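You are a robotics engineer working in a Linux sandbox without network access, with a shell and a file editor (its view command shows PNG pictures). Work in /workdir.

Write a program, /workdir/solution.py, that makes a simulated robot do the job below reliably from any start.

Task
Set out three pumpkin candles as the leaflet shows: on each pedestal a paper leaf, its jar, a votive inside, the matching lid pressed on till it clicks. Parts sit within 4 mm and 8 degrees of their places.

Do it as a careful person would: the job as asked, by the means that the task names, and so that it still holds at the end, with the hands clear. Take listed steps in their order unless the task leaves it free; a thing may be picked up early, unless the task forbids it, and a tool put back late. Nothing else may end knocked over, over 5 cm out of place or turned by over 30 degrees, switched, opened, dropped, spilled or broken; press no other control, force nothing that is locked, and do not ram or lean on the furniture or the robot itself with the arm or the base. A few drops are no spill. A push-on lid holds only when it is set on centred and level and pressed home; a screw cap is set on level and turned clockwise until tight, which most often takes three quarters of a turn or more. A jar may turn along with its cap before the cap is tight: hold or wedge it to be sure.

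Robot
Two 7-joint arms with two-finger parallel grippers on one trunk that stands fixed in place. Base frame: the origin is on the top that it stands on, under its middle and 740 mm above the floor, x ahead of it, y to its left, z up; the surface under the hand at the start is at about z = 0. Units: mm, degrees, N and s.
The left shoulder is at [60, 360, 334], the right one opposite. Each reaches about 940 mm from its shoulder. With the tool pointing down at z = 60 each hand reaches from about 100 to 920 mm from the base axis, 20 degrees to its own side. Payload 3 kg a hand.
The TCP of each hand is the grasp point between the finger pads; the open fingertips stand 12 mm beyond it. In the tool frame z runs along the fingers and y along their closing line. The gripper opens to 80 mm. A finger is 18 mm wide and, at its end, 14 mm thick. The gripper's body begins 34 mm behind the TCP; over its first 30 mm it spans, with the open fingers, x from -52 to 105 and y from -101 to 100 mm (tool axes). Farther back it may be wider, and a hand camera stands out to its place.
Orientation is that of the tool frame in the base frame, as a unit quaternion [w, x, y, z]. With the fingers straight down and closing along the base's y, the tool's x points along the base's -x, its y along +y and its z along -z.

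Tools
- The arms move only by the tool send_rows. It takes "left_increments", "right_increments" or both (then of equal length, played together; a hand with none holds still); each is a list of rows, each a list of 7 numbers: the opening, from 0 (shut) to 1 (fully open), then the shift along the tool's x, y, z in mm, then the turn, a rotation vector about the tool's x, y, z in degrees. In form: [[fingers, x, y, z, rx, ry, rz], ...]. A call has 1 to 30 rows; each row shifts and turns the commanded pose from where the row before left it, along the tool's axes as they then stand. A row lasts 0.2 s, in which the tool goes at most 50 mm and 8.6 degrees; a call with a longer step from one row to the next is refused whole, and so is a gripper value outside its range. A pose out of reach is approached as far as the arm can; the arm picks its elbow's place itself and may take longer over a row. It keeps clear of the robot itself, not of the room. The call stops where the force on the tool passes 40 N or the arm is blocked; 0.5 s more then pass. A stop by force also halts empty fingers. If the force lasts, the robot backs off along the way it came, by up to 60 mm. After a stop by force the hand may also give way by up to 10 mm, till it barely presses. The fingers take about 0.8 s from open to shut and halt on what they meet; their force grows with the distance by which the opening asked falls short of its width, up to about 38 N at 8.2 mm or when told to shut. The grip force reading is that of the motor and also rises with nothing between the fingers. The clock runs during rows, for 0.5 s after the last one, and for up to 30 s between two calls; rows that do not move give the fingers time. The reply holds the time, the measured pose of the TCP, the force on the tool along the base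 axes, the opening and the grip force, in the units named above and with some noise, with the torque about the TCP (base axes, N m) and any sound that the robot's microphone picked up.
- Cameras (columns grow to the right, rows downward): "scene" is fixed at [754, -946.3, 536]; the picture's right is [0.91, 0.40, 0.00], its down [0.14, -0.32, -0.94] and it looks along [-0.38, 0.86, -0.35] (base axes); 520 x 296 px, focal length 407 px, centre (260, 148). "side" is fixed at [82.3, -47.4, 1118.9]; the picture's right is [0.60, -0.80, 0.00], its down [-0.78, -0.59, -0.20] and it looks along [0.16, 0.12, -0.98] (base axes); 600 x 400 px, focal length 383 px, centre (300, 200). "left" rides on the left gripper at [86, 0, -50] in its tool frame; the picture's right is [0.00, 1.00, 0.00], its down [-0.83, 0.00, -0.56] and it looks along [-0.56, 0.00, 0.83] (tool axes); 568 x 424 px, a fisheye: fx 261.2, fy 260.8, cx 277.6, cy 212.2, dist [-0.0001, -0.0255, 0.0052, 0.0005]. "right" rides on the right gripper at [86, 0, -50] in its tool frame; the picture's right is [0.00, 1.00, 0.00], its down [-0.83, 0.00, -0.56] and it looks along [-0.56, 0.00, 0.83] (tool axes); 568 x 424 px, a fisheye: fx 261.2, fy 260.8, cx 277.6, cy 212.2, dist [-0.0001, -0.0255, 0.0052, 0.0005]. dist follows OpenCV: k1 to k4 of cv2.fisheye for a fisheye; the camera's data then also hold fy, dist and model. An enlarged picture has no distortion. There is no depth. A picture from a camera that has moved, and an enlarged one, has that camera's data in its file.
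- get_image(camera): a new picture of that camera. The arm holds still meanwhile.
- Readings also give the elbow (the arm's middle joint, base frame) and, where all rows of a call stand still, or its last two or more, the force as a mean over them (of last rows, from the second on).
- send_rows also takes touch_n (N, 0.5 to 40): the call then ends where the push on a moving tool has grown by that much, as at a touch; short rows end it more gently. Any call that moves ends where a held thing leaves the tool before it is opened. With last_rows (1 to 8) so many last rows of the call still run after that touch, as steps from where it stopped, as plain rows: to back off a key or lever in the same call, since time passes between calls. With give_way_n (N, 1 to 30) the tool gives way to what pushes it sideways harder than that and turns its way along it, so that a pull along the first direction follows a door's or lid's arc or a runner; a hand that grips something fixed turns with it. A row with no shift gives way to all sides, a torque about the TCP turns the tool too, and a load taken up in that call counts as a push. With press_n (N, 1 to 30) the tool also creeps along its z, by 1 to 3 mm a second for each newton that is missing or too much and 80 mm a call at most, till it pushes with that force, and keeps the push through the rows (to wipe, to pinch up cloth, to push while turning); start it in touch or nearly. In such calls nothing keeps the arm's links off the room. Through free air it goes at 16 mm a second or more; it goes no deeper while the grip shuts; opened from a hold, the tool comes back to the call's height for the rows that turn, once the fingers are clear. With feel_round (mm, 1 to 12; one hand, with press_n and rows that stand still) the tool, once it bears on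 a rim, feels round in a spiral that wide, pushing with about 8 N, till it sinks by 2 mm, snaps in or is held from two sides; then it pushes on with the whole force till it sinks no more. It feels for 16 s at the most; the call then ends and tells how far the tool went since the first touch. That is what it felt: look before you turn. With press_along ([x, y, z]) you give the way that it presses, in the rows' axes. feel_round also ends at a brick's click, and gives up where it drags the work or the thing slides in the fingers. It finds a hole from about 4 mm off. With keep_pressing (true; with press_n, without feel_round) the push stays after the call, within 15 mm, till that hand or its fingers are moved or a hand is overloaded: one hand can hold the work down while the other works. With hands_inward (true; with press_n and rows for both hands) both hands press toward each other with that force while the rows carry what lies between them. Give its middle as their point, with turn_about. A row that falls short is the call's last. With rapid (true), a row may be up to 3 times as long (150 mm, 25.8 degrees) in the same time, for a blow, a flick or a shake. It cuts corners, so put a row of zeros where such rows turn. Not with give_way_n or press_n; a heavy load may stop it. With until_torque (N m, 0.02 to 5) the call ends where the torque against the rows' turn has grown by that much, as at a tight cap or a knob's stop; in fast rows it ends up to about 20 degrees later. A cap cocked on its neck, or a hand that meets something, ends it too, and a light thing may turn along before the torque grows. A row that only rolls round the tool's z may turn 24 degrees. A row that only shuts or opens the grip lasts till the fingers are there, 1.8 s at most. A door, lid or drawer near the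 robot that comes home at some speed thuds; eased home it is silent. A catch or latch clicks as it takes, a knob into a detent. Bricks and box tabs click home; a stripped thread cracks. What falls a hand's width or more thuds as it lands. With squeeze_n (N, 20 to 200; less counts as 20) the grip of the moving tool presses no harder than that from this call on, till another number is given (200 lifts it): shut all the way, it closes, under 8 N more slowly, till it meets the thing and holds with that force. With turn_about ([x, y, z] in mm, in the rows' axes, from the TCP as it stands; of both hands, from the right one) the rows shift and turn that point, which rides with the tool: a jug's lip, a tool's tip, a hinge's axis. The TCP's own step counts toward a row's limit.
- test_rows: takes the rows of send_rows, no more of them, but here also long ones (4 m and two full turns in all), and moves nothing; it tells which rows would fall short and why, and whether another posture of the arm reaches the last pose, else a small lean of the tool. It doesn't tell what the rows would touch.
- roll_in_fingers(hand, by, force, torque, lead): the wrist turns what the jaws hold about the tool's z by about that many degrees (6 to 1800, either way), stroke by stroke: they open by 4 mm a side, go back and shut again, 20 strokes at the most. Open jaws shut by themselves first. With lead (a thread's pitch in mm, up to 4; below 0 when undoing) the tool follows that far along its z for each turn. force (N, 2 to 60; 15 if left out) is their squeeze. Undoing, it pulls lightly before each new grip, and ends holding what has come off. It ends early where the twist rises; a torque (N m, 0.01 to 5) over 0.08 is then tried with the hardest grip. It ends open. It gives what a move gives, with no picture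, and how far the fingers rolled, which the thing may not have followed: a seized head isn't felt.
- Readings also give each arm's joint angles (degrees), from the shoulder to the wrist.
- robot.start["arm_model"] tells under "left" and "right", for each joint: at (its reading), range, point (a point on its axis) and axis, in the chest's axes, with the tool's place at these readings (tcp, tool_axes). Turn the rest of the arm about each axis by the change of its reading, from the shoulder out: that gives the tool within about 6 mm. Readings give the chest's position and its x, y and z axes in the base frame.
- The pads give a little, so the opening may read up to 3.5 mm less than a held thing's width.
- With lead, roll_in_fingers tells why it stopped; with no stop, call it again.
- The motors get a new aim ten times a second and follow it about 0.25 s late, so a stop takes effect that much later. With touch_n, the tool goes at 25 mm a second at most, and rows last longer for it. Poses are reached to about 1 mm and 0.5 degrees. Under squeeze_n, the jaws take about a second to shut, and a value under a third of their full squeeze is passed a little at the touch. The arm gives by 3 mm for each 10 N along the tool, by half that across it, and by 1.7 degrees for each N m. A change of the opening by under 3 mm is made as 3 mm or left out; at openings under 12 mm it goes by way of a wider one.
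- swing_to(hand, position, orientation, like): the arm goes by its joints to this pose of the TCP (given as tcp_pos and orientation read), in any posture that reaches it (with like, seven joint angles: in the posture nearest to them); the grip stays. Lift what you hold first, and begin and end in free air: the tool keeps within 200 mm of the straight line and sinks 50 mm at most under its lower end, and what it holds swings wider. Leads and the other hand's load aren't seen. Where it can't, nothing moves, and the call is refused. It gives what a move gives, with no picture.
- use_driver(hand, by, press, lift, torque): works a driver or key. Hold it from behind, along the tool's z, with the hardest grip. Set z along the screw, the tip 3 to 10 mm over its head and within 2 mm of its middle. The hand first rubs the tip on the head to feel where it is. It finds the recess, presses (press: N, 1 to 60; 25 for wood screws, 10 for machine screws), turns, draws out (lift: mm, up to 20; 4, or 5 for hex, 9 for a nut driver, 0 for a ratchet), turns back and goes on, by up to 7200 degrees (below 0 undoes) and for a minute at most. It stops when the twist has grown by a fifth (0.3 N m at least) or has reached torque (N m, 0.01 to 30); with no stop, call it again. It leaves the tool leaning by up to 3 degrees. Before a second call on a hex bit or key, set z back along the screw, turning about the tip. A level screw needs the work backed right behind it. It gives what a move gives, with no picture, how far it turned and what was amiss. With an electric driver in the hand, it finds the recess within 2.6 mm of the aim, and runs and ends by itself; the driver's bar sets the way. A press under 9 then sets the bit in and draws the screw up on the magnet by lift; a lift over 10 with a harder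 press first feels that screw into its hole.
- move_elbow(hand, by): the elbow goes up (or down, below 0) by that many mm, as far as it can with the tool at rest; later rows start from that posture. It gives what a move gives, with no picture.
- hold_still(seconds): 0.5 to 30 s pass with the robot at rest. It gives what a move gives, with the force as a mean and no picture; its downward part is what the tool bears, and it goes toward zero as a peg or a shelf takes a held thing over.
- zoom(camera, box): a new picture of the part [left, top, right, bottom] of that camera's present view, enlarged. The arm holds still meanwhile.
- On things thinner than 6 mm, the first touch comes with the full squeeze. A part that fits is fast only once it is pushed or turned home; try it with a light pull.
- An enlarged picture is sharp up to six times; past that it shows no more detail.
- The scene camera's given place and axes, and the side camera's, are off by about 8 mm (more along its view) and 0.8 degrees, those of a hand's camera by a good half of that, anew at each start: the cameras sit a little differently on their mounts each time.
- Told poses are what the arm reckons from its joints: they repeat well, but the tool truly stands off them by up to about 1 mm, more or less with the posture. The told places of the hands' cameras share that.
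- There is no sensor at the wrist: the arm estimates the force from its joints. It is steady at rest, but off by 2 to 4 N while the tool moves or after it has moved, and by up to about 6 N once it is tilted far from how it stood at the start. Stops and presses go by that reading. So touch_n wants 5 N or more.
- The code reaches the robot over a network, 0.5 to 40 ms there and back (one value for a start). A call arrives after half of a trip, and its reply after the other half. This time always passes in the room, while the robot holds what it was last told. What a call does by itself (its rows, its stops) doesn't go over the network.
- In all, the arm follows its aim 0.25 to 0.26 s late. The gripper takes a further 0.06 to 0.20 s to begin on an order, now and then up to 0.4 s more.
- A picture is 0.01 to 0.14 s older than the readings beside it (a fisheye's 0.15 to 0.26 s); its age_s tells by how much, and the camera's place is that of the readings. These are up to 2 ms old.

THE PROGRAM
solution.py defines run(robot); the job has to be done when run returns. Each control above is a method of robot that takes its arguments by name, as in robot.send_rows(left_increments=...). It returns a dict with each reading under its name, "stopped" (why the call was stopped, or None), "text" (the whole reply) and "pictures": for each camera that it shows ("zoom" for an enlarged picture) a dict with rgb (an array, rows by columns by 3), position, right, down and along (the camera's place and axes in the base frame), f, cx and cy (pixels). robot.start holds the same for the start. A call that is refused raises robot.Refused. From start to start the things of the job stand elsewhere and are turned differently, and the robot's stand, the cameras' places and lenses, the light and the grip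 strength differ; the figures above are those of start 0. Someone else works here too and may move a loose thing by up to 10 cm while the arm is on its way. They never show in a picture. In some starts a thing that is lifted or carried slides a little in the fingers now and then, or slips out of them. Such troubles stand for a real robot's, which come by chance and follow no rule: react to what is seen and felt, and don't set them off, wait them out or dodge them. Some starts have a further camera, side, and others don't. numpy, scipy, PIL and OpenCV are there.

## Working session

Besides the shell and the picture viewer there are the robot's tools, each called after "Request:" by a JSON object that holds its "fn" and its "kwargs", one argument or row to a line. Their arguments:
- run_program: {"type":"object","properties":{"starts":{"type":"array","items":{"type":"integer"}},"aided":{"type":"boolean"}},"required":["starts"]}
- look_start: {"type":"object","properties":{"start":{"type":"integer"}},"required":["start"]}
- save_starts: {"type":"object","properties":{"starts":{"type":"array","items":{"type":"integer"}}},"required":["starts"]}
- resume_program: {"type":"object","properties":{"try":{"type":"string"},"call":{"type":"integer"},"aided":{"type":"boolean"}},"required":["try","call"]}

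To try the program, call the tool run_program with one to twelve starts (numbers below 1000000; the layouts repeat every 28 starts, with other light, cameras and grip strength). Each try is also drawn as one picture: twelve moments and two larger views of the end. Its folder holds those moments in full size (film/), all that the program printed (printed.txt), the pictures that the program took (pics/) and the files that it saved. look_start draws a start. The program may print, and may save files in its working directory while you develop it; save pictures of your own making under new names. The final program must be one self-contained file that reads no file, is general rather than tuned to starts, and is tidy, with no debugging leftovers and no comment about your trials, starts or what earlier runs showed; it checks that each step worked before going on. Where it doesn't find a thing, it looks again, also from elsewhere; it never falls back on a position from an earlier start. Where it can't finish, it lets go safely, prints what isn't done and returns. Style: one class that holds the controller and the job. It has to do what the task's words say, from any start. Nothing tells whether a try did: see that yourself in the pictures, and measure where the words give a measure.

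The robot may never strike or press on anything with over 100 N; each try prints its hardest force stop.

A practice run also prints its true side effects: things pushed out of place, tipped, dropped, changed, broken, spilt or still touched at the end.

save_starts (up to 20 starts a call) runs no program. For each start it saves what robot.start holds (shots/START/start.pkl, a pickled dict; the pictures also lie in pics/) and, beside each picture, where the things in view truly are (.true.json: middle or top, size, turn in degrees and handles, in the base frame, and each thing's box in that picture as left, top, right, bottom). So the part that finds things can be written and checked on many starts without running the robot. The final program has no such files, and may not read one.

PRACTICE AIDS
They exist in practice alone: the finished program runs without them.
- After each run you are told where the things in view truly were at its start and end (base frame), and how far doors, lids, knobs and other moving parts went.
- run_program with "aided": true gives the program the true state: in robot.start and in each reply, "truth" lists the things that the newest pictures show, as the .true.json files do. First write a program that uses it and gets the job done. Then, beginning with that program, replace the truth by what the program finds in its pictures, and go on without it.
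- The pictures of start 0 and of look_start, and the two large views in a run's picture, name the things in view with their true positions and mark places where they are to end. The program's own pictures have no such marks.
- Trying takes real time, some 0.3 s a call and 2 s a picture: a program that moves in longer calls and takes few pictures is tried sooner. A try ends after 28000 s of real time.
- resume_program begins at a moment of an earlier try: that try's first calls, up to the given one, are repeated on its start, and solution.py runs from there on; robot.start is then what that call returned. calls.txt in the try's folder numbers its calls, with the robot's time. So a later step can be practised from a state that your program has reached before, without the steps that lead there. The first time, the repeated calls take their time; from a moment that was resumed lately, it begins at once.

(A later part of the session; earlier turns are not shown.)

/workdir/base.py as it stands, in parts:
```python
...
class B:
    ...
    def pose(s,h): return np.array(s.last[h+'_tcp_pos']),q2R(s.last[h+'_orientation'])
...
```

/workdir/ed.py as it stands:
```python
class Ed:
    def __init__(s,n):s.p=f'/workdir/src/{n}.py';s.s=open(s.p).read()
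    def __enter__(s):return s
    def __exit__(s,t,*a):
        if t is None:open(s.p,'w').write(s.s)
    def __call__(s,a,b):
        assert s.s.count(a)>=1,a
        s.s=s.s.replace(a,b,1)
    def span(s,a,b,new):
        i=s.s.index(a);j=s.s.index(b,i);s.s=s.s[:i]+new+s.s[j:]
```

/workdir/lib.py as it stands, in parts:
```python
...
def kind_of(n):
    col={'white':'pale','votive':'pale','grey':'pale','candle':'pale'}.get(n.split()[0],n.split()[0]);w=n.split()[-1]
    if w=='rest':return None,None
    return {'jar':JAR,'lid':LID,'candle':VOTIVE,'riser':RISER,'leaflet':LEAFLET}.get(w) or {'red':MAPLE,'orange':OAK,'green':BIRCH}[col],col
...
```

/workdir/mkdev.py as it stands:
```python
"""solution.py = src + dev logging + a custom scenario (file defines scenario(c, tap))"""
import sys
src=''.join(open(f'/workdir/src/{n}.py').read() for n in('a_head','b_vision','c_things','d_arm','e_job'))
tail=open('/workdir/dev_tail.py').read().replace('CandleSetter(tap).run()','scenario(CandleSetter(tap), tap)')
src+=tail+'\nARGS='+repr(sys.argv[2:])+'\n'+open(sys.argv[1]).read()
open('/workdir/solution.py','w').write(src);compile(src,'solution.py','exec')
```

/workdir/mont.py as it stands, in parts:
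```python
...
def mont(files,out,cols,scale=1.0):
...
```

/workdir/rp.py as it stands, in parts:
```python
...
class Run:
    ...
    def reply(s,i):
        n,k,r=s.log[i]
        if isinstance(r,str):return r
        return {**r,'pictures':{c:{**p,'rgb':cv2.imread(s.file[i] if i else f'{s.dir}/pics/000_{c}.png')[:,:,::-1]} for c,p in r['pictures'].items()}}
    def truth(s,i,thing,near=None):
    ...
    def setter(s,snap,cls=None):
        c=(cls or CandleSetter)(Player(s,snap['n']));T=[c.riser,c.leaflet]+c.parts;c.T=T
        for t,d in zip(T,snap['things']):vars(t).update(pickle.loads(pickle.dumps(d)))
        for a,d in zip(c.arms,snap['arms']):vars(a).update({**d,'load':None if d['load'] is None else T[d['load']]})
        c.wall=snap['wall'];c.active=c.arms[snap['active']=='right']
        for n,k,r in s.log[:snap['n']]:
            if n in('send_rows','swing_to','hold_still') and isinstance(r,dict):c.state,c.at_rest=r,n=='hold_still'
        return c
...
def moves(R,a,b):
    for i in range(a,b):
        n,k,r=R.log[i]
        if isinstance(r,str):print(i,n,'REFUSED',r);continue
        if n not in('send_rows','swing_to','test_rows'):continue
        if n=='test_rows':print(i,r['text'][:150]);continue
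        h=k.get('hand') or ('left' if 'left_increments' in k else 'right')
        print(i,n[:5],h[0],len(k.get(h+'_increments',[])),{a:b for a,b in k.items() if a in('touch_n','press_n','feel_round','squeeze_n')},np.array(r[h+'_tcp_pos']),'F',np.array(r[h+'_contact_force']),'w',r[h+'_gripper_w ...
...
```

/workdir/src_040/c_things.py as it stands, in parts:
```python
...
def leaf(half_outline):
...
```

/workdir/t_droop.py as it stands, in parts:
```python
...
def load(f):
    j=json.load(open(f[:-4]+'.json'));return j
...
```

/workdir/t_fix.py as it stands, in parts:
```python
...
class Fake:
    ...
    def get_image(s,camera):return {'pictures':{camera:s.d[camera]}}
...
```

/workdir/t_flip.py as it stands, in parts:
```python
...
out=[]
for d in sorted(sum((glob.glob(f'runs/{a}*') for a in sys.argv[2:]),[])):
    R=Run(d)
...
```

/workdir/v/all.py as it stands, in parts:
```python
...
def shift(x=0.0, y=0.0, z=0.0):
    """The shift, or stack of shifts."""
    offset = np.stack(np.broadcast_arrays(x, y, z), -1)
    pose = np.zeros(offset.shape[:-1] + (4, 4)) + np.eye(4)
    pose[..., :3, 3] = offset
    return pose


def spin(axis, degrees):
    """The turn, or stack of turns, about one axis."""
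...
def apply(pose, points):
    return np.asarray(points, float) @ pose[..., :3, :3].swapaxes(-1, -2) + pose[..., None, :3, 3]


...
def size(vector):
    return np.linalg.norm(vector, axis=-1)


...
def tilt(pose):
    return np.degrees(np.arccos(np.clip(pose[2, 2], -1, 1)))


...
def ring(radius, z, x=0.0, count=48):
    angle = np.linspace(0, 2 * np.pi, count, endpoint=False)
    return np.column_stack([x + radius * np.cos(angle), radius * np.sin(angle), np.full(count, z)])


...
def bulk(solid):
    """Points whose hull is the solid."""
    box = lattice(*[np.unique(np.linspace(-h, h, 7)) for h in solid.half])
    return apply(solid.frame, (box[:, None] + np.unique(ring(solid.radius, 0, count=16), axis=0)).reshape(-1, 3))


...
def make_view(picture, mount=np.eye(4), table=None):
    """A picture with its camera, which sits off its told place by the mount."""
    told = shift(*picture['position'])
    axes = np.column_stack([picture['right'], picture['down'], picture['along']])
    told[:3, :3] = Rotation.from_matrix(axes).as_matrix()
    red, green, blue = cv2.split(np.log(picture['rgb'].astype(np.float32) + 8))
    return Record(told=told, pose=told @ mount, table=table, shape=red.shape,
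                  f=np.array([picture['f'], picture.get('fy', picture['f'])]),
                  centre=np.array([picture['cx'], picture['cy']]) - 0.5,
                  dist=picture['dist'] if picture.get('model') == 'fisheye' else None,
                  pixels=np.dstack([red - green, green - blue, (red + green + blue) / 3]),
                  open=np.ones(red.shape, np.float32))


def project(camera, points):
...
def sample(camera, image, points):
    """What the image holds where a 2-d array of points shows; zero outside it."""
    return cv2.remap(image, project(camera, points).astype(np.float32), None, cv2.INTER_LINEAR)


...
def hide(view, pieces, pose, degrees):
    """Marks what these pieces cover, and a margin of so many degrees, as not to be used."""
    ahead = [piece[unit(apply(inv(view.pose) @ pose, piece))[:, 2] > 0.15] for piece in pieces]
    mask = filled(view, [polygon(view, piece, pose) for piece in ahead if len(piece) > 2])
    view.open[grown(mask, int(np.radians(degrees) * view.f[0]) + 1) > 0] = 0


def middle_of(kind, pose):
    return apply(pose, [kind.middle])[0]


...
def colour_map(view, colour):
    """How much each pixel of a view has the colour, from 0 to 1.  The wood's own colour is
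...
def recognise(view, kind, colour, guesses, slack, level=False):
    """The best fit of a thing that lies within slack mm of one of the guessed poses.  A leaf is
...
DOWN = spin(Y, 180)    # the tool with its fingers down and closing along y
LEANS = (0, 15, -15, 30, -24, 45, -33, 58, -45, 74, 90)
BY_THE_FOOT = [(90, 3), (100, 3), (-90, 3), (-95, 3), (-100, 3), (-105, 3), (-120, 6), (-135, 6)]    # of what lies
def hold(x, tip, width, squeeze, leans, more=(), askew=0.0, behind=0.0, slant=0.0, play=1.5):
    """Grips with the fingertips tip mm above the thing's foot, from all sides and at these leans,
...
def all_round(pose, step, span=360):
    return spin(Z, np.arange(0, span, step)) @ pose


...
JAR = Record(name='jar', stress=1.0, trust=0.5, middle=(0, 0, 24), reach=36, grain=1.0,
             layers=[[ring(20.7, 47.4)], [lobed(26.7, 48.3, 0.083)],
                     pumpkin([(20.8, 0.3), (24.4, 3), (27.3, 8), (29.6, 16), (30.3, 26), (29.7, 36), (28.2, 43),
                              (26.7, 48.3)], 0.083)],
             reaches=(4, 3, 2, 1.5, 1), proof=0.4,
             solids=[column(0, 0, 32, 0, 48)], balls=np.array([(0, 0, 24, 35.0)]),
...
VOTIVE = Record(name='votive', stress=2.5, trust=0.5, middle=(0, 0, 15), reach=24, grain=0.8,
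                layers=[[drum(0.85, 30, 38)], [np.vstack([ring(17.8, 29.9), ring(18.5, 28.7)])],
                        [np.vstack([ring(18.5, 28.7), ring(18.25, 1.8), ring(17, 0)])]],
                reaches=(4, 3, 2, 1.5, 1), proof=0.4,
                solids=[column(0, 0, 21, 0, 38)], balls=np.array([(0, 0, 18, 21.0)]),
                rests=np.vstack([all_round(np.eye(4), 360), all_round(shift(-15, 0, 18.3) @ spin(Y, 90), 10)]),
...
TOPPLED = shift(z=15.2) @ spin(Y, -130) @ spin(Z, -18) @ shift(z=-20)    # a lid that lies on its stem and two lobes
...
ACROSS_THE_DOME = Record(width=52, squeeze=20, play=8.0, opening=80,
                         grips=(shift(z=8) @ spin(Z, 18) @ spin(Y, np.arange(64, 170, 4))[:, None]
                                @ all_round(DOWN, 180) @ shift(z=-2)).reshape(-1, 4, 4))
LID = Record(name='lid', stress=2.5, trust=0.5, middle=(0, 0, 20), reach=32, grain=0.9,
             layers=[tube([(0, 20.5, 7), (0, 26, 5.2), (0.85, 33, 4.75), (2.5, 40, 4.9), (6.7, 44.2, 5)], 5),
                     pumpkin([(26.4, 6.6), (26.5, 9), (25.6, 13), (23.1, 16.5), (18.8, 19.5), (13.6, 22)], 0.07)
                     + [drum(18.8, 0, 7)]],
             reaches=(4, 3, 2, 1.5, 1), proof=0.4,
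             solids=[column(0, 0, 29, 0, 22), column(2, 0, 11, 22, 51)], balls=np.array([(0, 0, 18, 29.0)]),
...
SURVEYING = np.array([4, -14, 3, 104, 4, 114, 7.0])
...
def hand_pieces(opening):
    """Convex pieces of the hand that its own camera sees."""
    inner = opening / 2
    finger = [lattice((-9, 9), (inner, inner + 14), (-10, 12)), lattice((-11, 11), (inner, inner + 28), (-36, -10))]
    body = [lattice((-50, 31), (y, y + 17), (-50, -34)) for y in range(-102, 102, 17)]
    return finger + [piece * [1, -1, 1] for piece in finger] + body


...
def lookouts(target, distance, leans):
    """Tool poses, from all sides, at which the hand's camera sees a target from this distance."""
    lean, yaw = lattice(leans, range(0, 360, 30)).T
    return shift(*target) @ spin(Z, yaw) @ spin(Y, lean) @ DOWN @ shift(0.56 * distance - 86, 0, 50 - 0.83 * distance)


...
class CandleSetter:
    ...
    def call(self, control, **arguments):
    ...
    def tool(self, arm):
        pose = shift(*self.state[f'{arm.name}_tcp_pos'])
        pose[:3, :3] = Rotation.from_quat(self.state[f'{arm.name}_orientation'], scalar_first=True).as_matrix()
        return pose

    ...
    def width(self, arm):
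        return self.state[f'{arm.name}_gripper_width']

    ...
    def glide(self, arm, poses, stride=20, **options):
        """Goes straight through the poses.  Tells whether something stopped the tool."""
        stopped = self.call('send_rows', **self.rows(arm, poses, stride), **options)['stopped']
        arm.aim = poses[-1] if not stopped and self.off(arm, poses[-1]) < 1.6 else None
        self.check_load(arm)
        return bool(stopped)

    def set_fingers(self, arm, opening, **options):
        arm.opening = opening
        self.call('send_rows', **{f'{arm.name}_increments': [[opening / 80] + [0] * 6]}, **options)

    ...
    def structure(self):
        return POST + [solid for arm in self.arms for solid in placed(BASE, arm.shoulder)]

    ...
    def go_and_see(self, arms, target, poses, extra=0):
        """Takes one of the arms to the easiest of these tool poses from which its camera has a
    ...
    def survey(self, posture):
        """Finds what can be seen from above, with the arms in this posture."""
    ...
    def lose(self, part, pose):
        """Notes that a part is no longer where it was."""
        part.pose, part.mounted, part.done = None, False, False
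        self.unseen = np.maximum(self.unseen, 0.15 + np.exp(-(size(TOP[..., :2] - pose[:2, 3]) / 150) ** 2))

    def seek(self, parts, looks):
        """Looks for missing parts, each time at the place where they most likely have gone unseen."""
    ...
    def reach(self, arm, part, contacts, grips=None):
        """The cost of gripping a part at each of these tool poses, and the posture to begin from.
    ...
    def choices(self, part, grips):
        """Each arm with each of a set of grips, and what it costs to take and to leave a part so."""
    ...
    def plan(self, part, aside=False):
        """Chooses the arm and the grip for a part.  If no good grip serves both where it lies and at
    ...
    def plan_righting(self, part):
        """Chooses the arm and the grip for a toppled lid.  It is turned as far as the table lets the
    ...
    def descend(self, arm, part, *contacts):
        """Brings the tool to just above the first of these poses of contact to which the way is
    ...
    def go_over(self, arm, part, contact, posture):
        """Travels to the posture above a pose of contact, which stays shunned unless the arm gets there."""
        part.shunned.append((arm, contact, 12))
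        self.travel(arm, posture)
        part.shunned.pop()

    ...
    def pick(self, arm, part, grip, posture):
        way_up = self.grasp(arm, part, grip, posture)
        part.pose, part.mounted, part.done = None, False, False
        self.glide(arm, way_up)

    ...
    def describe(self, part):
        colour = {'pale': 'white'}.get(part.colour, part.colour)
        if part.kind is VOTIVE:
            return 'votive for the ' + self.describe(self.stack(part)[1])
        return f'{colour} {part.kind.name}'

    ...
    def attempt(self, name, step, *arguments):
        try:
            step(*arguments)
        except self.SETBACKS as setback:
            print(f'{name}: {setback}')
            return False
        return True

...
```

```bash
cd /workdir; head -20 runs/040_start1417/printed.txt; python -c "
from rp import *
R=Run('040_start1417')
moves(R,55,75)
for e in R.events:
    if e['name'] in('scan','find_at','measure_grip') and 60<e['after']['n']<420:
        b,a=e['before']['things'],e['after']['things']
        if e['name']=='find_at' and e['args'][1]==('T',6): print(e['name'],e['after']['n'],R.file.get(e['after']['n']-1),None if e.get('result') is None else (e['result'][:3,3].round(),round(tilt(e['result']))))
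        if e['name']=='scan' and b[6]['pose'] is None and a[6]['pose'] is not None: print('scan',e['after']['n'],R.file.get(e['after']['n']-1),a[6]['pose'][:3,3].round(),round(tilt(a[6]['pose'])))
"; cat mont.py; cat lib.py | head -40
```

```text
orange jar: it slipped out of the fingers
orange jar: no grip reaches it
orange jar: the way down is not clear
orange jar: no grip reaches it
orange jar: no grip reaches it
orange jar: no grip reaches it
orange jar: no grip reaches it
orange jar: the way down is not clear
orange jar: the way down is not clear
orange jar: no grip reaches it
orange jar: no grip reaches it
orange jar: no grip reaches it
orange jar: no grip reaches it
orange jar: the way down is not clear
orange jar: the way down is not clear
orange jar: no grip reaches it
orange jar: it sits 1.1 mm and 16 degrees off
orange jar: it sits 4.0 mm and 5 degrees off
orange jar: it sits 0.1 mm and 7 degrees off
orange jar: it sits 0.5 mm and 8 degrees off
55 swing r 0 {} [530.6 -40.7 392. ] F [0.8 0.5 0.8] w 79.9  
56 swing r 0 {} [214.4 267.6 122.1] F [-0.4 -0.3 -0.7] w 79.9  
59 every row is in reach
60 send_ r 4 {'touch_n': 12} [201.6 276.   63.6] F [-1.1 -0.1 -0.6] w 79.9  
61 send_ r 2 {'touch_n': 8} [202.  275.8  40.8] F [-0.9  0.7 -1.5] w 79.9  
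62 send_ r 2 {'touch_n': 8} [202.2 276.4  33.6] F [-1.5 -1.3  0. ] w 79.9  
63 send_ r 1 {'squeeze_n': 20} [202.2 276.4  33.6] F [-1.5 -1.2  0. ] w 58.3  
64 send_ r 6 {} [214.  267.  119.7] F [-1.4  0.  -1.6] w 40.3 stopped in row 6 (right hand): the held thing left the tool; the commanded pose is now the measured one 
65 swing r 0 {} [530.2 -40.4 392.7] F [1.1 0.9 0.4] w 0.0  
66 swing r 0 {} [ 347.1 -360.2  669.9] F [ 1.6 -0.7 -1.5] w 0.0  
67 send_ l 1 {} [347.3 360.  669.9] F [1.2 0.9 2.1] w 31.7  
68 swing l 0 {} [539.7 515.1 413. ] F [-0.6  1.1 -0.8] w 31.7  
69 swing l 0 {} [510.6 633.  123.9] F [-0.7  1.3  0.5] w 31.7  
72 every row is in reach
73 send_ l 3 {'touch_n': 12} [504.6 623.4  67. ] F [0.3 3.  0.4] w 31.7  
74 send_ l 2 {'touch_n': 8} [503.8 624.   44.3] F [0.7 3.4 1. ] w 31.7  
scan 178 runs/040_start1417/pics/206_zoom.png [280. 346.  21.] 91
scan 182 runs/040_start1417/pics/211_zoom.png [257. 363.   0.] 0
find_at 189 runs/040_start1417/pics/219_zoom.png (array([256., 363.,  -0.]), 0)
scan 194 runs/040_start1417/pics/224_zoom.png [235. 345.  25.] 87
scan 228 runs/040_start1417/pics/261_zoom.png [282. 377.  25.] 90
scan 253 runs/040_start1417/pics/288_zoom.png [260. 343.  26.] 85
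scan 257 runs/040_start1417/pics/292_zoom.png [257. 362.  -0.] 0
find_at 264 runs/040_start1417/pics/300_zoom.png (array([255., 364.,  -0.]), 0)
find_at 269 runs/040_start1417/pics/305_zoom.png (array([257., 363.,  -0.]), 0)
scan 274 runs/040_start1417/pics/311_zoom.png [235. 344.  26.] 86
scan 278 runs/040_start1417/pics/315_zoom.png [247. 384.  22.] 87
scan 282 runs/040_start1417/pics/319_zoom.png [238. 375.  25.] 88
scan 286 runs/040_start1417/pics/324_zoom.png [286. 360.  22.] 88
find_at 300 runs/040_start1417/pics/339_zoom.png (array([282., 356.,  21.]), 86)
find_at 309 runs/040_start1417/pics/349_zoom.png (array([283., 360.,  21.]), 85)
scan 319 runs/040_start1417/pics/359_zoom.png [257. 364.  -0.] 0
find_at 327 runs/040_start1417/pics/368_zoom.png (array([257., 364.,   0.]), 0)
find_at 349 runs/040_start1417/pics/391_zoom.png (array([350., 139.,  57.]), 0)
find_at 354 runs/040_start1417/pics/396_zoom.png (array([351., 138.,  57.]), 0)
find_at 374 runs/040_start1417/pics/417_zoom.png (array([353., 141.,  57.]), 0)
find_at 379 runs/040_start1417/pics/422_zoom.png (array([352., 142.,  57.]), 0)
find_at 391 runs/040_start1417/pics/434_zoom.png (array([349., 138.,  57.]), 0)
find_at 396 runs/040_start1417/pics/440_zoom.png (array([349., 138.,  57.]), 0)
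find_at 408 runs/040_start1417/pics/452_zoom.png (array([350., 138.,  57.]), 0)
find_at 416 runs/040_start1417/pics/460_zoom.png (array([349., 139.,  57.]), 0)
import sys,cv2,numpy as np
def mont(files,out,cols,scale=1.0):
    ims=[cv2.imread(f) if isinstance(f,str) else f for f in files]
    ims=[i for i in ims if i is not None]
    ims=[cv2.resize(i,None,fx=scale,fy=scale,interpolation=cv2.INTER_CUBIC if scale>1 else cv2.INTER_AREA) for i in ims]
    H=max(i.shape[0] for i in ims);W=max(i.shape[1] for i in ims)
    rows=(len(ims)+cols-1)//cols
    M=np.zeros((rows*H,cols*W,3),np.uint8)
    for k,i in enumerate(ims):
        r,c=divmod(k,cols);M[r*H:r*H+i.shape[0],c*W:c*W+i.shape[1]]=i
    cv2.imwrite(out,M)
if __name__=='__main__':
    mont(sys.argv[4:],sys.argv[1],int(sys.argv[2]),float(sys.argv[3]))
import time,sys,glob,pickle,json
SRC=''.join(open(f'/workdir/src/{n}.py').read() for n in('a_head','b_vision','c_things','d_arm','e_job'))
exec(compile(SRC,'/workdir/v/all.py','exec'));open('/workdir/v/all.py','w').write(SRC)
np.set_printoptions(suppress=True,precision=1,linewidth=200)
from mont import mont
def kind_of(n):
    col={'white':'pale','votive':'pale','grey':'pale','candle':'pale'}.get(n.split()[0],n.split()[0]);w=n.split()[-1]
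    if w=='rest':return None,None
    return {'jar':JAR,'lid':LID,'candle':VOTIVE,'riser':RISER,'leaflet':LEAFLET}.get(w) or {'red':MAPLE,'orange':OAK,'green':BIRCH}[col],col
def draw(rgb,v,kind,pose,im=None,col=(0,255,0)):
    im=rgb[:,:,::-1].copy() if im is None else im;cam=aimed(v,apply(pose,[kind.middle])[0],kind.reach*1.8,kind.reach/100)
    for u in np.clip(project(v,contour(cam,kind,pose,5).points),-1e3,2e3):cv2.circle(im,(int(u[0]*16),int(u[1]*16)),14,col,-1,shift=4)
    return im
```

```bash
cd /workdir; P=runs/040_start1417/pics; python - <<'E'
import cv2,glob
from mont import mont
P='runs/040_start1417/pics/'
ims=[cv2.resize(cv2.imread(P+f'{n}_zoom.png'),(400,400)) for n in(206,211,219,224,300,339,396,422)]
mont(ims,'v/m.png',4)
E
```

```text
(no output)
```

View /workdir/v/m.png

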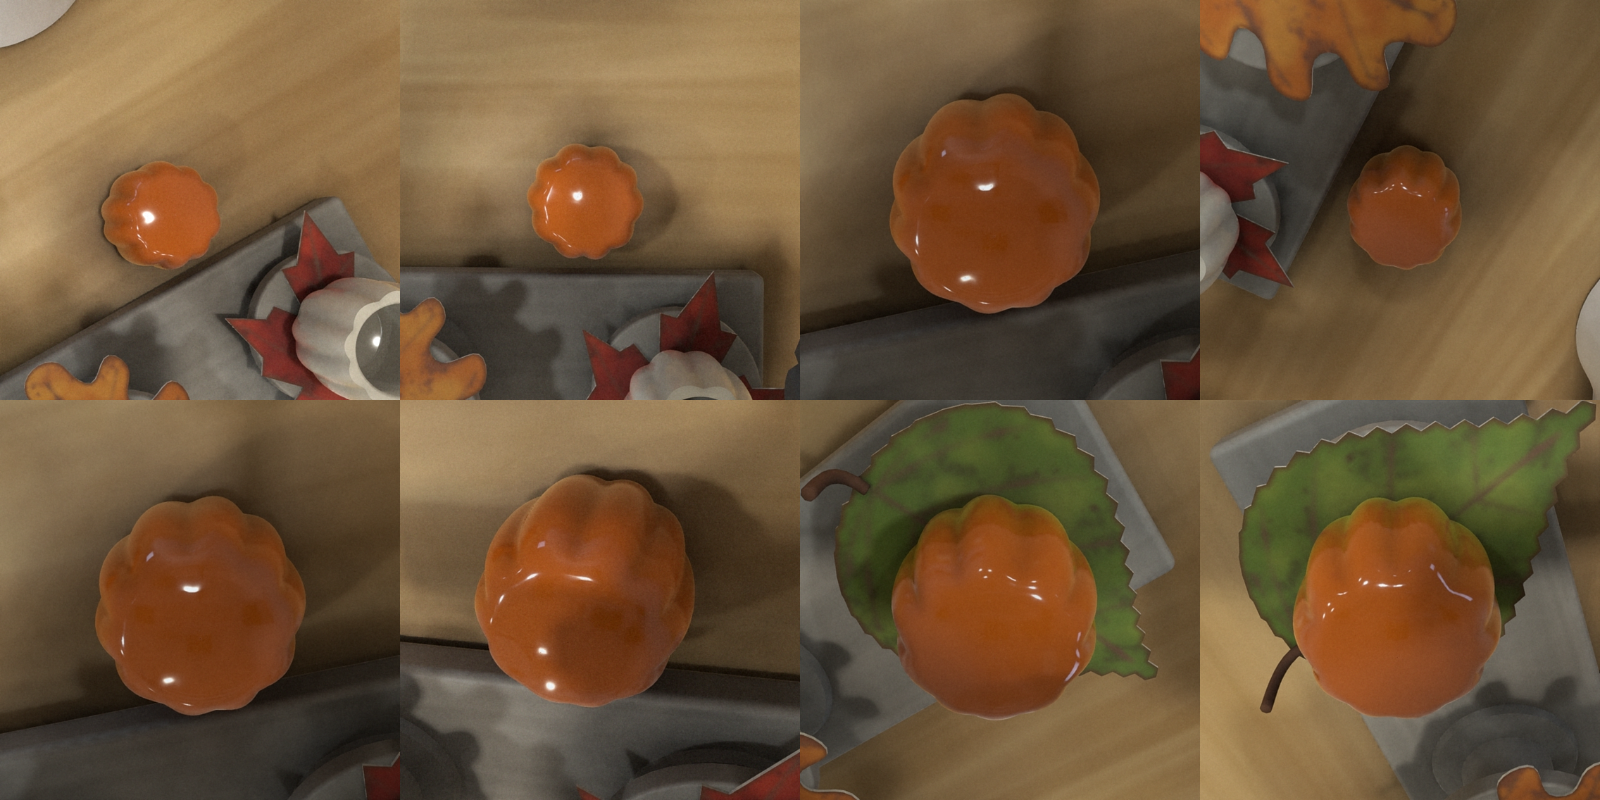

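```bash
cd /workdir; python - <<'E'
from ed import Ed
with Ed('c_things') as r:
    r("#   hold      the ways to grip it\n","#   hold      the ways to grip it\n#   upset     how it lies upside down; across: the grips on it then, and edge: how it is set down from them\n")
    r('''def sagged(grip):''','''def across(height, width):
    """Grips across a thing that is to be turned over, this high above its foot."""
    leans = spin(Y, np.arange(64, 170, 4))[:, None]
    grips = shift(z=height) @ spin(Z, 18) @ leans @ all_round(DOWN, 180) @ shift(z=-2)
    return Record(grips=grips.reshape(-1, 4, 4), width=width, squeeze=20, play=8.0, opening=min(80, width + 28))


def tipped(degrees, middle, height):
    """A pose tipped toward the crease between two lobes, with the thing's middle at this height."""
    return shift(z=height) @ spin(Y, -degrees) @ spin(Z, -18) @ shift(z=-middle)


def sagged(grip):''')
    r("turns=all_round(np.eye(4), 36), hold=hold(0, 20, 57.5, 20, LEANS, BY_THE_FOOT))",
      "turns=all_round(np.eye(4), 36), hold=hold(0, 20, 57.5, 20, LEANS, BY_THE_FOOT),\n             upset=all_round(tipped(180, 24, 24.3), 9, 36), across=across(22, 58), edge=tipped(105, 24, 30.5))")
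    r("turns=all_round(np.eye(4), 18), hold=hold(0, 19.5, 36, 20, LEANS, BY_THE_FOOT))",
      "turns=all_round(np.eye(4), 18), hold=hold(0, 19.5, 36, 20, LEANS, BY_THE_FOOT),\n                upset=all_round(tipped(180, 15, 15), 360), across=across(11, 36), edge=tipped(105, 15, 21.5))")
    r.span("TOPPLED =","LID = ","")
    r("hold=hold(3, 24.5, 9.2, 200, LEANS, askew=6.0, slant=17.0))",
      "hold=hold(3, 24.5, 9.2, 200, LEANS, askew=6.0, slant=17.0),\n             upset=all_round(tipped(130, 20, 15.2), 10), across=across(8, 52), edge=tipped(48, 8, 20))")
with Ed('e_job') as r:
    r.span("    def plan_righting","    def way_out",'''    def plan_righting(self, part):
        """Chooses the arm and the grip for a part that is upside down.  It is turned as far as the table
        lets the hand, and set on its edge; if there is no room for such a grip, it is first moved into the open."""
        (edges, cost), choices = self.spots(part, part.kind.edge), []
        for arm, grip in product(self.arms, part.hold.grips):
            grips = part.kind.turns @ grip
            takes, begin = self.reach(arm, part, part.pose @ grips, grips)
            if np.isfinite(takes.min()):
                leave, k = self.reach(arm, part, edges @ grip, grip)[0].min(), takes.argmin()
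                choices.append(Record(arm=arm, grip=grips[k], posture=begin[k], cost=takes[k] + min(leave, 25),
                                      spots=(edges @ inv(part.kind.turns[k]), cost) if np.isfinite(leave) else None))
        choice = min(choices, key=lambda c: c.cost, default=None)
        if choice and not choice.spots:
            choice.spots = self.spots(part, part.pose)
        return choice

''')
    r("        elif part.hold is ACROSS_THE_DOME:\n","        elif part.hold is not part.kind.hold:\n")
    r("np.vstack([LID.rests, all_round(TOPPLED, 10)])","np.vstack([LID.rests, LID.upset])")
    r('''        toppled = part.kind is LID and tilt(part.pose) > 90
        part.hold = ACROSS_THE_DOME if toppled else part.kind.hold
        choice = self.plan_righting(part) if toppled else self.plan(part, aside)
''','''        upset = tilt(part.pose) > 110
        part.hold = part.kind.across if upset else part.kind.hold
        choice = self.plan_righting(part) if upset else self.plan(part, aside)
''')
with Ed('b_vision') as r:
    r("(kind.name != 'leaf' and tilt(pose) < 5)","(kind.name != 'leaf' and abs(tilt(pose) - 90) > 85)")
E
python - <<'E'
from lib import *
for k in (JAR,VOTIVE,LID):
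    pts=np.vstack(sum(k.layers,[]))
    for n,p in (('upset',k.upset[0]),('edge',k.edge)):
        print(k.name,n,round(tilt(p)),apply(p,pts)[:,2].min().round(1), apply(p,np.vstack(k.layers[-1]))[:,2].min().round(1))
E
```

```text
jar upset 180 0.0 0.0
jar edge 105 -0.8 -0.8
votive upset 180 -8.0 1.3
votive edge 105 0.1 0.1
lid upset 130 -0.3 0.3
lid edge 48 0.1 0.1
```

```bash
cd /workdir; sed -i 's/edge=tipped(105, 24, 30.5)/edge=tipped(105, 24, 31.3)/' src/c_things.py
cat > s_over.py <<'E'
def true_of(c, tap, part, near):
    r = tap.get_image(camera=c.active.name); w = {'pale': 'white'}.get(part.colour, part.colour)
    T = [t for t in r['truth'] if (t['name'].startswith(w) and t['name'].endswith(part.kind.name)) or (part.kind is VOTIVE and 'votive' in t['name'])]
    return min(T, key=lambda t: size(np.array(t['centre']) - near), default=None)
def turn_to(c, tap, part, T, rng, near=None):
    kind = part.kind; h = kind.middle[2]
    body = np.vstack(sum(kind.layers[1:], [])); E = tipped(T, h, 0); E = shift(z=-apply(E, body)[:, 2].min()) @ E
    S, extra = c.spots(part, E); extra = extra + rng.uniform(0, 3, len(extra)); ch = []
    hh = (h + 2 if T < 120 else h - 4)
    G = (shift(z=hh) @ spin(Z, 18) @ spin(Y, np.arange(-60, 240, 5))[:, None] @ all_round(DOWN, 180) @ shift(z=-2)).reshape(-1, 4, 4)
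    part.hold = kind.across
    for arm, grip in product(c.arms, G):
        if (E @ grip)[2, 2] > -0.4: continue
        grips = kind.turns @ grip; con = part.pose @ grips
        takes, begin = c.reach(arm, part, con, grips); takes = takes + np.where(np.abs(con[:, 2, 1]) > 0.33, np.inf, 0)
        if np.isfinite(takes.min()):
            k = takes.argmin(); ch.append((takes[k] + c.reach(arm, part, S @ grip, grip)[0].min(), arm, grips[k], begin[k], S @ inv(kind.turns[k])))
    cost, arm, g, b, P = min(ch, key=lambda x: x[0], default=(np.inf,) * 5)
    if np.isinf(cost): raise RuntimeError('cannot turn')
    c.pick(arm, part, g, b)
    cost, begin = c.reach(arm, part, P @ arm.grip, arm.grip); k = (cost + extra).argmin()
    c.go_over(arm, part, P[k] @ arm.grip, begin[k])
    contact, up = c.descend(arm, part, P[k] @ arm.grip)
    c.glide(arm, [shift(z=-2) @ contact], 2, touch_n=6)
    arm.load = None; c.set_fingers(arm, 80); c.call('hold_still', seconds=1); c.glide(arm, up)
    mid = middle_of(kind, P[k]); part.hold = kind.hold
    c.go_and_see(c.arms, mid, lookouts(mid, 300, (20,))); t = true_of(c, tap, part, mid)
    print('laid', c.describe(part), T, mid.round(), t and (t['centre'], t['tilt']))
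    c.lose(part, shift(*mid))
def seen(c, tap, part):
    if not c.attempt('seek', c.seek, [part], 4) or part.pose is None: print('not found'); return False
    t = true_of(c, tap, part, part.pose[:3, 3])
    print(' seen', middle_of(part.kind, part.pose).round(), round(tilt(part.pose)), t and (t['centre'], t['tilt'])); return True
def scenario(c, tap):
    rng = np.random.default_rng(int(abs(tap.start['left_tcp_pos'][0]) * 10))
    c.survey(SURVEYING); c.seek(c.parts, 10)
    c.raised = [leaf.pose[:3, 3] for leaf in c.parts[:3] if leaf.pose is not None]
    for level in map(int, ARGS[0]):
      for part in c.parts[3 * level:3 * level + 3][:int(ARGS[1])]:
        for T in (78, 158):
            if part.pose is None: break
            for n in range(3):
                if c.attempt('turn', turn_to, c, tap, part, T, rng): break
                if c.active.load: c.attempt('down', c.put_down, c.active, None)
                c.seek([part], 4)
            seen(c, tap, part)
        if ARGS[2:] == ['stop']: continue
        for n in range(6):
            if part.pose is None or tilt(part.pose) < 20: break
            c.attempt('right', c.advance, part, True)
            if c.active.load: c.attempt('down', c.put_down, c.active, None)
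            seen(c, tap, part)
E
python mkdev.py s_over.py 12 3 stop
```

```text
(no output)
```

Request:
{"fn": "run_program", "kwargs": {
  "starts": [1302,1307],
  "aided": true
}}

```text
start 1302: the program ran to its end; ended at 517 s after 360 calls; force stops 0; side effects: none; picture: runs/041_start1302/film.png
truly, at the start (base frame, mm): grey candle riser middle [347.0, 95.0, 38.0], turned -91.0 degrees; red maple paper leaf middle [583.0, 434.0, 27.0], turned -135.0 degrees; white pumpkin jar middle [135.0, 11.0, 24.0], turned 164.0 degrees; votive candle middle [400.0, -216.0, 19.0], turned 36.0 degrees; orange oak paper leaf middle [195.0, 260.0, 14.0], turned -119.0 degrees; blue pumpkin jar middle [472.0, 0.0, 24.0], turned -134.0 degrees; votive candle middle [177.0, -202.0, 19.0], turned 56.0 degrees; green birch paper leaf middle [415.0, 426.0, 30.0], turned -102.0 degrees; orange pumpkin jar middle [233.0, -78.0, 24.0], turned -60.0 degrees; votive candle middle [236.0, 114.0, 19.0], turned 104.0 degrees; white jar lid middle [77.0, -97.0, 25.0], turned 178.0 degrees; blue jar lid middle [390.0, -333.0, 25.0], turned -97.0 degrees; orange jar lid middle [389.0, -142.0, 25.0], turned 104.0 degrees; candle leaflet middle [667.0, 54.0, 133.0], turned -94.0 degrees
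truly, at the end (base frame, mm): grey candle riser middle [347.0, 95.0, 38.0], turned -91.0 degrees; red maple paper leaf middle [583.0, 434.0, 27.0], turned -135.0 degrees; white pumpkin jar middle [267.0, -421.0, 29.0], turned -67.0 degrees; votive candle middle [252.0, -288.0, 18.0], turned -60.0 degrees; orange oak paper leaf middle [195.0, 260.0, 14.0], turned -119.0 degrees; blue pumpkin jar middle [542.0, -340.0, 24.0], turned 58.0 degrees; votive candle middle [165.0, -157.0, 18.0], turned -123.0 degrees; green birch paper leaf middle [415.0, 426.0, 30.0], turned -102.0 degrees; orange pumpkin jar middle [156.0, 571.0, 29.0], turned -23.0 degrees; votive candle middle [496.0, 38.0, 18.0], turned -150.0 degrees; white jar lid middle [77.0, -97.0, 25.0], turned 178.0 degrees; blue jar lid middle [390.0, -333.0, 25.0], turned -97.0 degrees; orange jar lid middle [389.0, -142.0, 25.0], turned 104.0 degrees
laid white jar 78 [ 264. -417.   30.] ([267.0, -421.0, 29.0], 86)
 seen [ 268. -421.   32.] 84 ([267.0, -421.0, 29.0], 86)
turn: cannot turn
turn: cannot turn
turn: cannot turn
 seen [ 268. -421.   32.] 84 ([267.0, -421.0, 29.0], 86)
laid orange jar 78 [152. 579.  30.] ([156.0, 571.0, 29.0], 86)
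 seen [157. 571.  29.] 84 ([156.0, 571.0, 29.0], 86)
turn: the arm found no way there
turn: the arm found no way there
turn: the arm found no way there
 seen [157. 571.  29.] 84 ([156.0, 571.0, 29.0], 86)
turn: the fingers did not close on it
turn: the blue jar is not where it was
laid blue jar 78 [ 541. -442.   30.] ([542.0, -437.0, 29.0], 86)
 seen [ 543. -438.   26.] 89 ([542.0, -437.0, 29.0], 86)
laid blue jar 158 [ 534. -341.   32.] ([544.0, -347.0, 24.0], 180)
not found
turn: the hand met something on its way down
votive for the white jar: it cannot be set down from this grip
votive for the white jar: it cannot be set down from this grip
votive for the white jar: it cannot be set down from this grip
laid votive for the white jar 78 [ 245. -292.   21.] ([252.0, -288.0, 18.0], 89)
 seen [ 249. -289.   19.] 90 ([252.0, -288.0, 18.0], 89)
turn: cannot turn
turn: cannot turn
turn: cannot turn
 seen [ 249. -289.   19.] 90 ([252.0, -288.0, 18.0], 89)
laid votive for the orange jar 78 [495.  29.  21.] ([496.0, 38.0, 18.0], 89)
 seen [498.  36.  18.] 92 ([496.0, 38.0, 18.0], 89)
turn: cannot turn
turn: cannot turn
turn: cannot turn
 seen [498.  36.  18.] 92 ([496.0, 38.0, 18.0], 89)
laid votive for the blue jar 78 [ 161. -148.   21.] ([165.0, -157.0, 18.0], 89)
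 seen [ 162. -155.   17.] 90 ([165.0, -157.0, 18.0], 89)
turn: cannot turn
turn: cannot turn
turn: cannot turn
 seen [ 162. -155.   17.] 90 ([165.0, -157.0, 18.0], 89)

start 1307: the program ran to its end; ended at 587 s after 430 calls; force stops 0; side effects: none; picture: runs/041_start1307/film.png
truly, at the start (base frame, mm): grey candle riser middle [217.0, 241.0, 38.0], turned -87.0 degrees; red maple paper leaf middle [517.0, 612.0, 24.0], turned 145.0 degrees; white pumpkin jar middle [132.0, -129.0, 24.0], turned 64.0 degrees; votive candle middle [416.0, -189.0, 19.0], turned -120.0 degrees; orange oak paper leaf middle [106.0, 518.0, 22.0], turned -9.0 degrees; blue pumpkin jar middle [364.0, 301.0, 24.0], turned 113.0 degrees; votive candle middle [415.0, -53.0, 19.0], turned 84.0 degrees; green birch paper leaf middle [319.0, 584.0, 26.0], turned 96.0 degrees; orange pumpkin jar middle [63.0, 208.0, 24.0], turned 177.0 degrees; votive candle middle [79.0, 50.0, 19.0], turned -99.0 degrees; white jar lid middle [333.0, -86.0, 25.0], turned 55.0 degrees; blue jar lid middle [179.0, -234.0, 25.0], turned 137.0 degrees; orange jar lid middle [360.0, 77.0, 25.0], turned 40.0 degrees; candle leaflet middle [556.0, 217.0, 133.0], turned -89.0 degrees; leaf rest middle [329.0, 539.0, 8.0], turned -80.0 degrees
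truly, at the end (base frame, mm): grey candle riser middle [217.0, 241.0, 38.0], turned -87.0 degrees; red maple paper leaf middle [517.0, 612.0, 24.0], turned 145.0 degrees; white pumpkin jar middle [583.0, -124.0, 24.0], turned -149.0 degrees; votive candle middle [388.0, -264.0, 12.0], turned 126.0 degrees; orange oak paper leaf middle [106.0, 518.0, 22.0], turned -9.0 degrees; blue pumpkin jar middle [218.0, -47.0, 24.0], turned 160.0 degrees; votive candle middle [558.0, -271.0, 12.0], turned -27.0 degrees; green birch paper leaf middle [319.0, 584.0, 26.0], turned 96.0 degrees; orange pumpkin jar middle [105.0, -58.0, 24.0], turned 91.0 degrees; votive candle middle [79.0, 50.0, 19.0], turned -99.0 degrees; white jar lid middle [333.0, -86.0, 25.0], turned 55.0 degrees; blue jar lid middle [179.0, -234.0, 25.0], turned 137.0 degrees; orange jar lid middle [360.0, 77.0, 25.0], turned 40.0 degrees
laid white jar 78 [ 544. -297.   30.] ([540.0, -285.0, 29.0], 86)
 seen [ 540. -285.   27.] 86 ([540.0, -285.0, 29.0], 86)
laid white jar 158 [ 562. -117.   32.] ([583.0, -124.0, 24.0], 180)
not found
laid orange jar 78 [ 331. -297.   30.] ([329.0, -303.0, 29.0], 86)
 seen [ 329. -304.   25.] 86 ([329.0, -303.0, 29.0], 86)
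laid orange jar 158 [141. -55.  32.] ([151.0, -60.0, 24.0], 180)
not found
laid blue jar 78 [ 301. -273.   30.] ([305.0, -278.0, 29.0], 86)
 seen [ 305. -278.   27.] 86 ([305.0, -278.0, 29.0], 86)
turn: the hand met something on its way down
blue jar: it cannot be set down from this grip
blue jar: it cannot be set down from this grip
blue jar: it cannot be set down from this grip
blue jar: it cannot be set down from this grip
blue jar: it cannot be set down from this grip
blue jar: it cannot be set down from this grip
blue jar: it cannot be set down from this grip
blue jar: it cannot be set down from this grip
blue jar: it cannot be set down from this grip
turn: the blue jar is not where it was
turn: matmul: Input operand 0 does not have enough dimensions (has 0, gufunc core with signature (n?,k),(k,m?)->(n?,m?) requires 1)
 seen [215. -46.  24.] 0 ([218.0, -47.0, 24.0], 180)
turn: cannot turn
turn: cannot turn
turn: cannot turn
 seen [76. 50. 15.] 0 ([79.0, 50.0, 19.0], 0)
turn: cannot turn
turn: cannot turn
turn: cannot turn
 seen [76. 50. 15.] 0 ([79.0, 50.0, 19.0], 0)
laid votive for the orange jar 78 [ 396. -233.   21.] ([405.0, -235.0, 18.0], 89)
 seen [ 402. -234.   17.] 86 ([405.0, -235.0, 18.0], 89)
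laid votive for the orange jar 158 [ 380. -269.   20.] ([388.0, -264.0, 12.0], 180)
 seen [ 389. -268.   10.] 108 ([388.0, -264.0, 12.0], 180)
laid votive for the blue jar 78 [ 478. -237.   21.] ([482.0, -245.0, 18.0], 89)
 seen [ 480. -243.   15.] 87 ([482.0, -245.0, 18.0], 89)
laid votive for the blue jar 158 [ 566. -270.   20.] ([558.0, -271.0, 12.0], 180)
 seen [ 557. -271.   15.] 0 ([558.0, -271.0, 12.0], 180)
```

```bash
cd /workdir; cat > t_cls.py <<'E'
"""per-class fits at each logged zoom of a jar or votive (aided logs), with the true tilt"""
from rp import *
import lib
from multiprocessing import Pool
def one(d):
    R=Run(d);out=[];orig=lib.recognise.__wrapped__ if hasattr(lib.recognise,'__wrapped__') else lib.recognise
    for e in R.events:
        if e['name'] not in('scan','find_at'):continue
        for i in range(e['before']['n'],e['after']['n']):
            n,k,r=R.log[i]
            if n!='zoom' or isinstance(r,str) or 'truth' not in r:continue
            arm=e['after']['arms'][k['camera']=='right'];pic=R.reply(i)['pictures']['zoom']
            c=R.setter({**e['before'],'n':i});A=c.arms[k['camera']=='right'];A.mount,A.table=arm['mount'],arm['table']
            v=make_view({**pic,'position':(c.tool(A)@A.eye)[:3,3]},A.mount,A.table);hide(v,hand_pieces(c.width(A)),c.tool(A),.8);hide(v,[bulk(s) for s in c.structure()],np.eye(4),.6)
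            for t in r['truth']:
                kind,col=kind_of(t['name'])
                if kind not in(JAR,VOTIVE) or t['centre'][2]>33:continue
                u=project(v,np.array(t['centre']))
                if size(u-np.array(v.shape[::-1])/2)>.15*v.shape[0]:continue
                hue=colour_map(v,col);S=shift(*(np.array(t['centre'][:2])+[5,-4]));row=dict(run=d[5:],n=i,how=e['name'],kind=kind.name,colour=col,tilt=t['tilt'],file=R.file[i],centre=t['centre'],dist=size(v.pose[:3,3]-t['centre']))
                up=kind.rests[:4 if kind is JAR else 1]
                for name,G in(('up',up),('lie',kind.rests[len(up):]),('inv',kind.upset)):
                    f=orig(v,kind,col,S@G,26);row[name]=(f.quality,f.evidence,f.shown,f.pose)
                    if kind is JAR:
                        a,b=sample(v,v.pixels,apply(f.pose,[ring(18,47.4),ring(23,47.4)]))[...,2];row[name+'_s']=np.median(b-a)
                out.append(row)
    return out
if __name__=='__main__':
    D=sum(Pool(8).map(one,sorted(sum((glob.glob(f'runs/{a}*') for a in sys.argv[2:]),[]))),[]);pickle.dump(D,open(sys.argv[1],'wb'))
E
nproc; time OMP_NUM_THREADS=1 python t_cls.py v/c1.pkl 041; python - <<'E'
import pickle,cv2
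from mont import mont
D=pickle.load(open('v/c1.pkl','rb'))
for r in sorted(D,key=lambda r:(r['kind'],round(r['tilt']/90))):
    if r['tilt']>45:print(r['kind'],r['colour'],r['how'],r['tilt'],round(r['dist']),' '.join(f"{k} q{r[k][0]:.2f} e{r[k][1]:4.0f} s{r.get(k+'_s',0):5.2f} |" for k in('up','lie','inv')),r['file'][-24:])
S=[r for r in D if r['kind']=='votive']
S=[r for r in S if r['tilt']>150][:8]+[r for r in S if r['tilt']<5][:4]+[r for r in S if 80<r['tilt']<100][:4]
mont([cv2.resize(cv2.imread(r['file']),(400,400)) for r in S],'v/m.png',4)
E
```

```text
2
jar pale scan 86 331 up q0.27 e -43 s-0.04 | lie q0.81 e 154 s-0.07 | inv q0.40 e  10 s-0.03 | rt1302/pics/098_zoom.png
jar orange scan 86 322 up q0.54 e 100 s-0.05 | lie q0.67 e 108 s 0.00 | inv q0.54 e  38 s-0.00 | rt1302/pics/138_zoom.png
jar blue scan 86 330 up q0.41 e  29 s-0.02 | lie q0.80 e 168 s 0.00 | inv q0.37 e   5 s-0.01 | rt1302/pics/214_zoom.png
jar blue find_at 86 170 up q0.40 e  22 s 0.04 | lie q0.74 e  89 s 0.00 | inv q0.47 e  27 s-0.00 | rt1302/pics/219_zoom.png
jar pale scan 86 318 up q0.29 e -29 s-0.06 | lie q0.80 e 162 s 0.12 | inv q0.41 e  12 s 0.08 | rt1307/pics/096_zoom.png
jar pale find_at 86 164 up q0.22 e -64 s-0.03 | lie q0.84 e 125 s 0.00 | inv q0.33 e  -5 s-0.02 | rt1307/pics/102_zoom.png
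jar orange scan 86 317 up q0.40 e  26 s-0.03 | lie q0.75 e 140 s-0.01 | inv q0.46 e  21 s-0.04 | rt1307/pics/191_zoom.png
jar orange find_at 86 157 up q0.51 e  67 s 0.04 | lie q0.81 e 103 s 0.06 | inv q0.60 e  56 s 0.05 | rt1307/pics/200_zoom.png
jar blue scan 86 317 up q0.34 e  -7 s-0.04 | lie q0.71 e 109 s-0.01 | inv q0.37 e   5 s-0.03 | rt1307/pics/274_zoom.png
jar blue find_at 86 162 up q0.45 e  43 s 0.05 | lie q0.77 e  92 s-0.01 | inv q0.49 e  30 s 0.05 | rt1307/pics/283_zoom.png
jar blue scan 180 336 up q0.38 e  15 s 0.02 | lie q0.48 e  50 s 0.01 | inv q0.78 e  92 s 0.01 | rt1302/pics/243_zoom.png
jar blue scan 180 410 up q0.43 e  38 s-0.04 | lie q0.49 e  53 s 0.01 | inv q0.65 e  60 s 0.01 | rt1302/pics/270_zoom.png
jar blue scan 180 546 up q0.47 e  49 s-0.12 | lie q0.58 e  96 s 0.00 | inv q0.67 e  71 s-0.03 | rt1302/pics/302_zoom.png
jar pale scan 180 320 up q0.32 e -13 s-0.10 | lie q0.44 e  32 s-0.29 | inv q0.81 e  91 s-0.01 | rt1307/pics/127_zoom.png
jar orange scan 180 322 up q0.47 e  56 s-0.01 | lie q0.47 e  44 s-0.00 | inv q0.65 e  61 s-0.02 | rt1307/pics/225_zoom.png
jar blue scan 180 325 up q0.40 e  23 s-0.05 | lie q0.41 e  23 s 0.04 | inv q0.48 e  26 s-0.03 | rt1307/pics/306_zoom.png
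jar orange scan 180 327 up q0.48 e  57 s 0.00 | lie q0.47 e  41 s 0.00 | inv q0.68 e  68 s-0.01 | rt1307/pics/307_zoom.png
jar blue find_at 180 166 up q0.36 e   4 s-0.03 | lie q0.36 e   4 s 0.03 | inv q0.45 e  20 s-0.00 | rt1307/pics/313_zoom.png
jar blue scan 180 319 up q0.47 e  59 s-0.06 | lie q0.39 e  14 s 0.02 | inv q0.46 e  22 s-0.07 | rt1307/pics/317_zoom.png
jar orange scan 180 345 up q0.46 e  47 s 0.06 | lie q0.50 e  55 s-0.00 | inv q0.65 e  64 s 0.03 | rt1307/pics/318_zoom.png
jar blue scan 180 400 up q0.48 e  59 s-0.10 | lie q0.40 e  19 s 0.00 | inv q0.57 e  43 s-0.01 | rt1307/pics/341_zoom.png
jar orange scan 180 393 up q0.46 e  54 s-0.00 | lie q0.49 e  53 s 0.01 | inv q0.54 e  38 s-0.04 | rt1307/pics/342_zoom.png
votive pale scan 89 332 up q0.42 e  14 s 0.00 | lie q0.77 e  92 s 0.00 | inv q0.44 e  12 s 0.00 | rt1302/pics/334_zoom.png
votive pale scan 89 330 up q0.40 e  11 s 0.00 | lie q0.79 e  99 s 0.00 | inv q0.50 e  21 s 0.00 | rt1302/pics/367_zoom.png
votive pale scan 89 329 up q0.40 e  10 s 0.00 | lie q0.88 e  90 s 0.00 | inv q0.48 e  17 s 0.00 | rt1302/pics/398_zoom.png
votive pale scan 89 330 up q0.34 e  -2 s 0.00 | lie q0.75 e  79 s 0.00 | inv q0.35 e   1 s 0.00 | rt1307/pics/376_zoom.png
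votive pale find_at 89 161 up q0.24 e -25 s 0.00 | lie q0.91 e  79 s 0.00 | inv q0.49 e  24 s 0.00 | rt1307/pics/384_zoom.png
votive pale scan 89 326 up q0.34 e  -2 s 0.00 | lie q0.78 e  85 s 0.00 | inv q0.43 e  11 s 0.00 | rt1307/pics/441_zoom.png
votive pale find_at 89 162 up q0.23 e -29 s 0.00 | lie q0.90 e  77 s 0.00 | inv q0.43 e  12 s 0.00 | rt1307/pics/449_zoom.png
votive pale scan 180 339 up q0.55 e  43 s 0.00 | lie q0.74 e  59 s 0.00 | inv q0.78 e  58 s 0.00 | rt1307/pics/407_zoom.png
votive pale scan 180 336 up q0.59 e  49 s 0.00 | lie q0.47 e  22 s 0.00 | inv q0.82 e  60 s 0.00 | rt1307/pics/474_zoom.png
real	0m21.461s
user	0m34.949s
sys	0m0.527s
```

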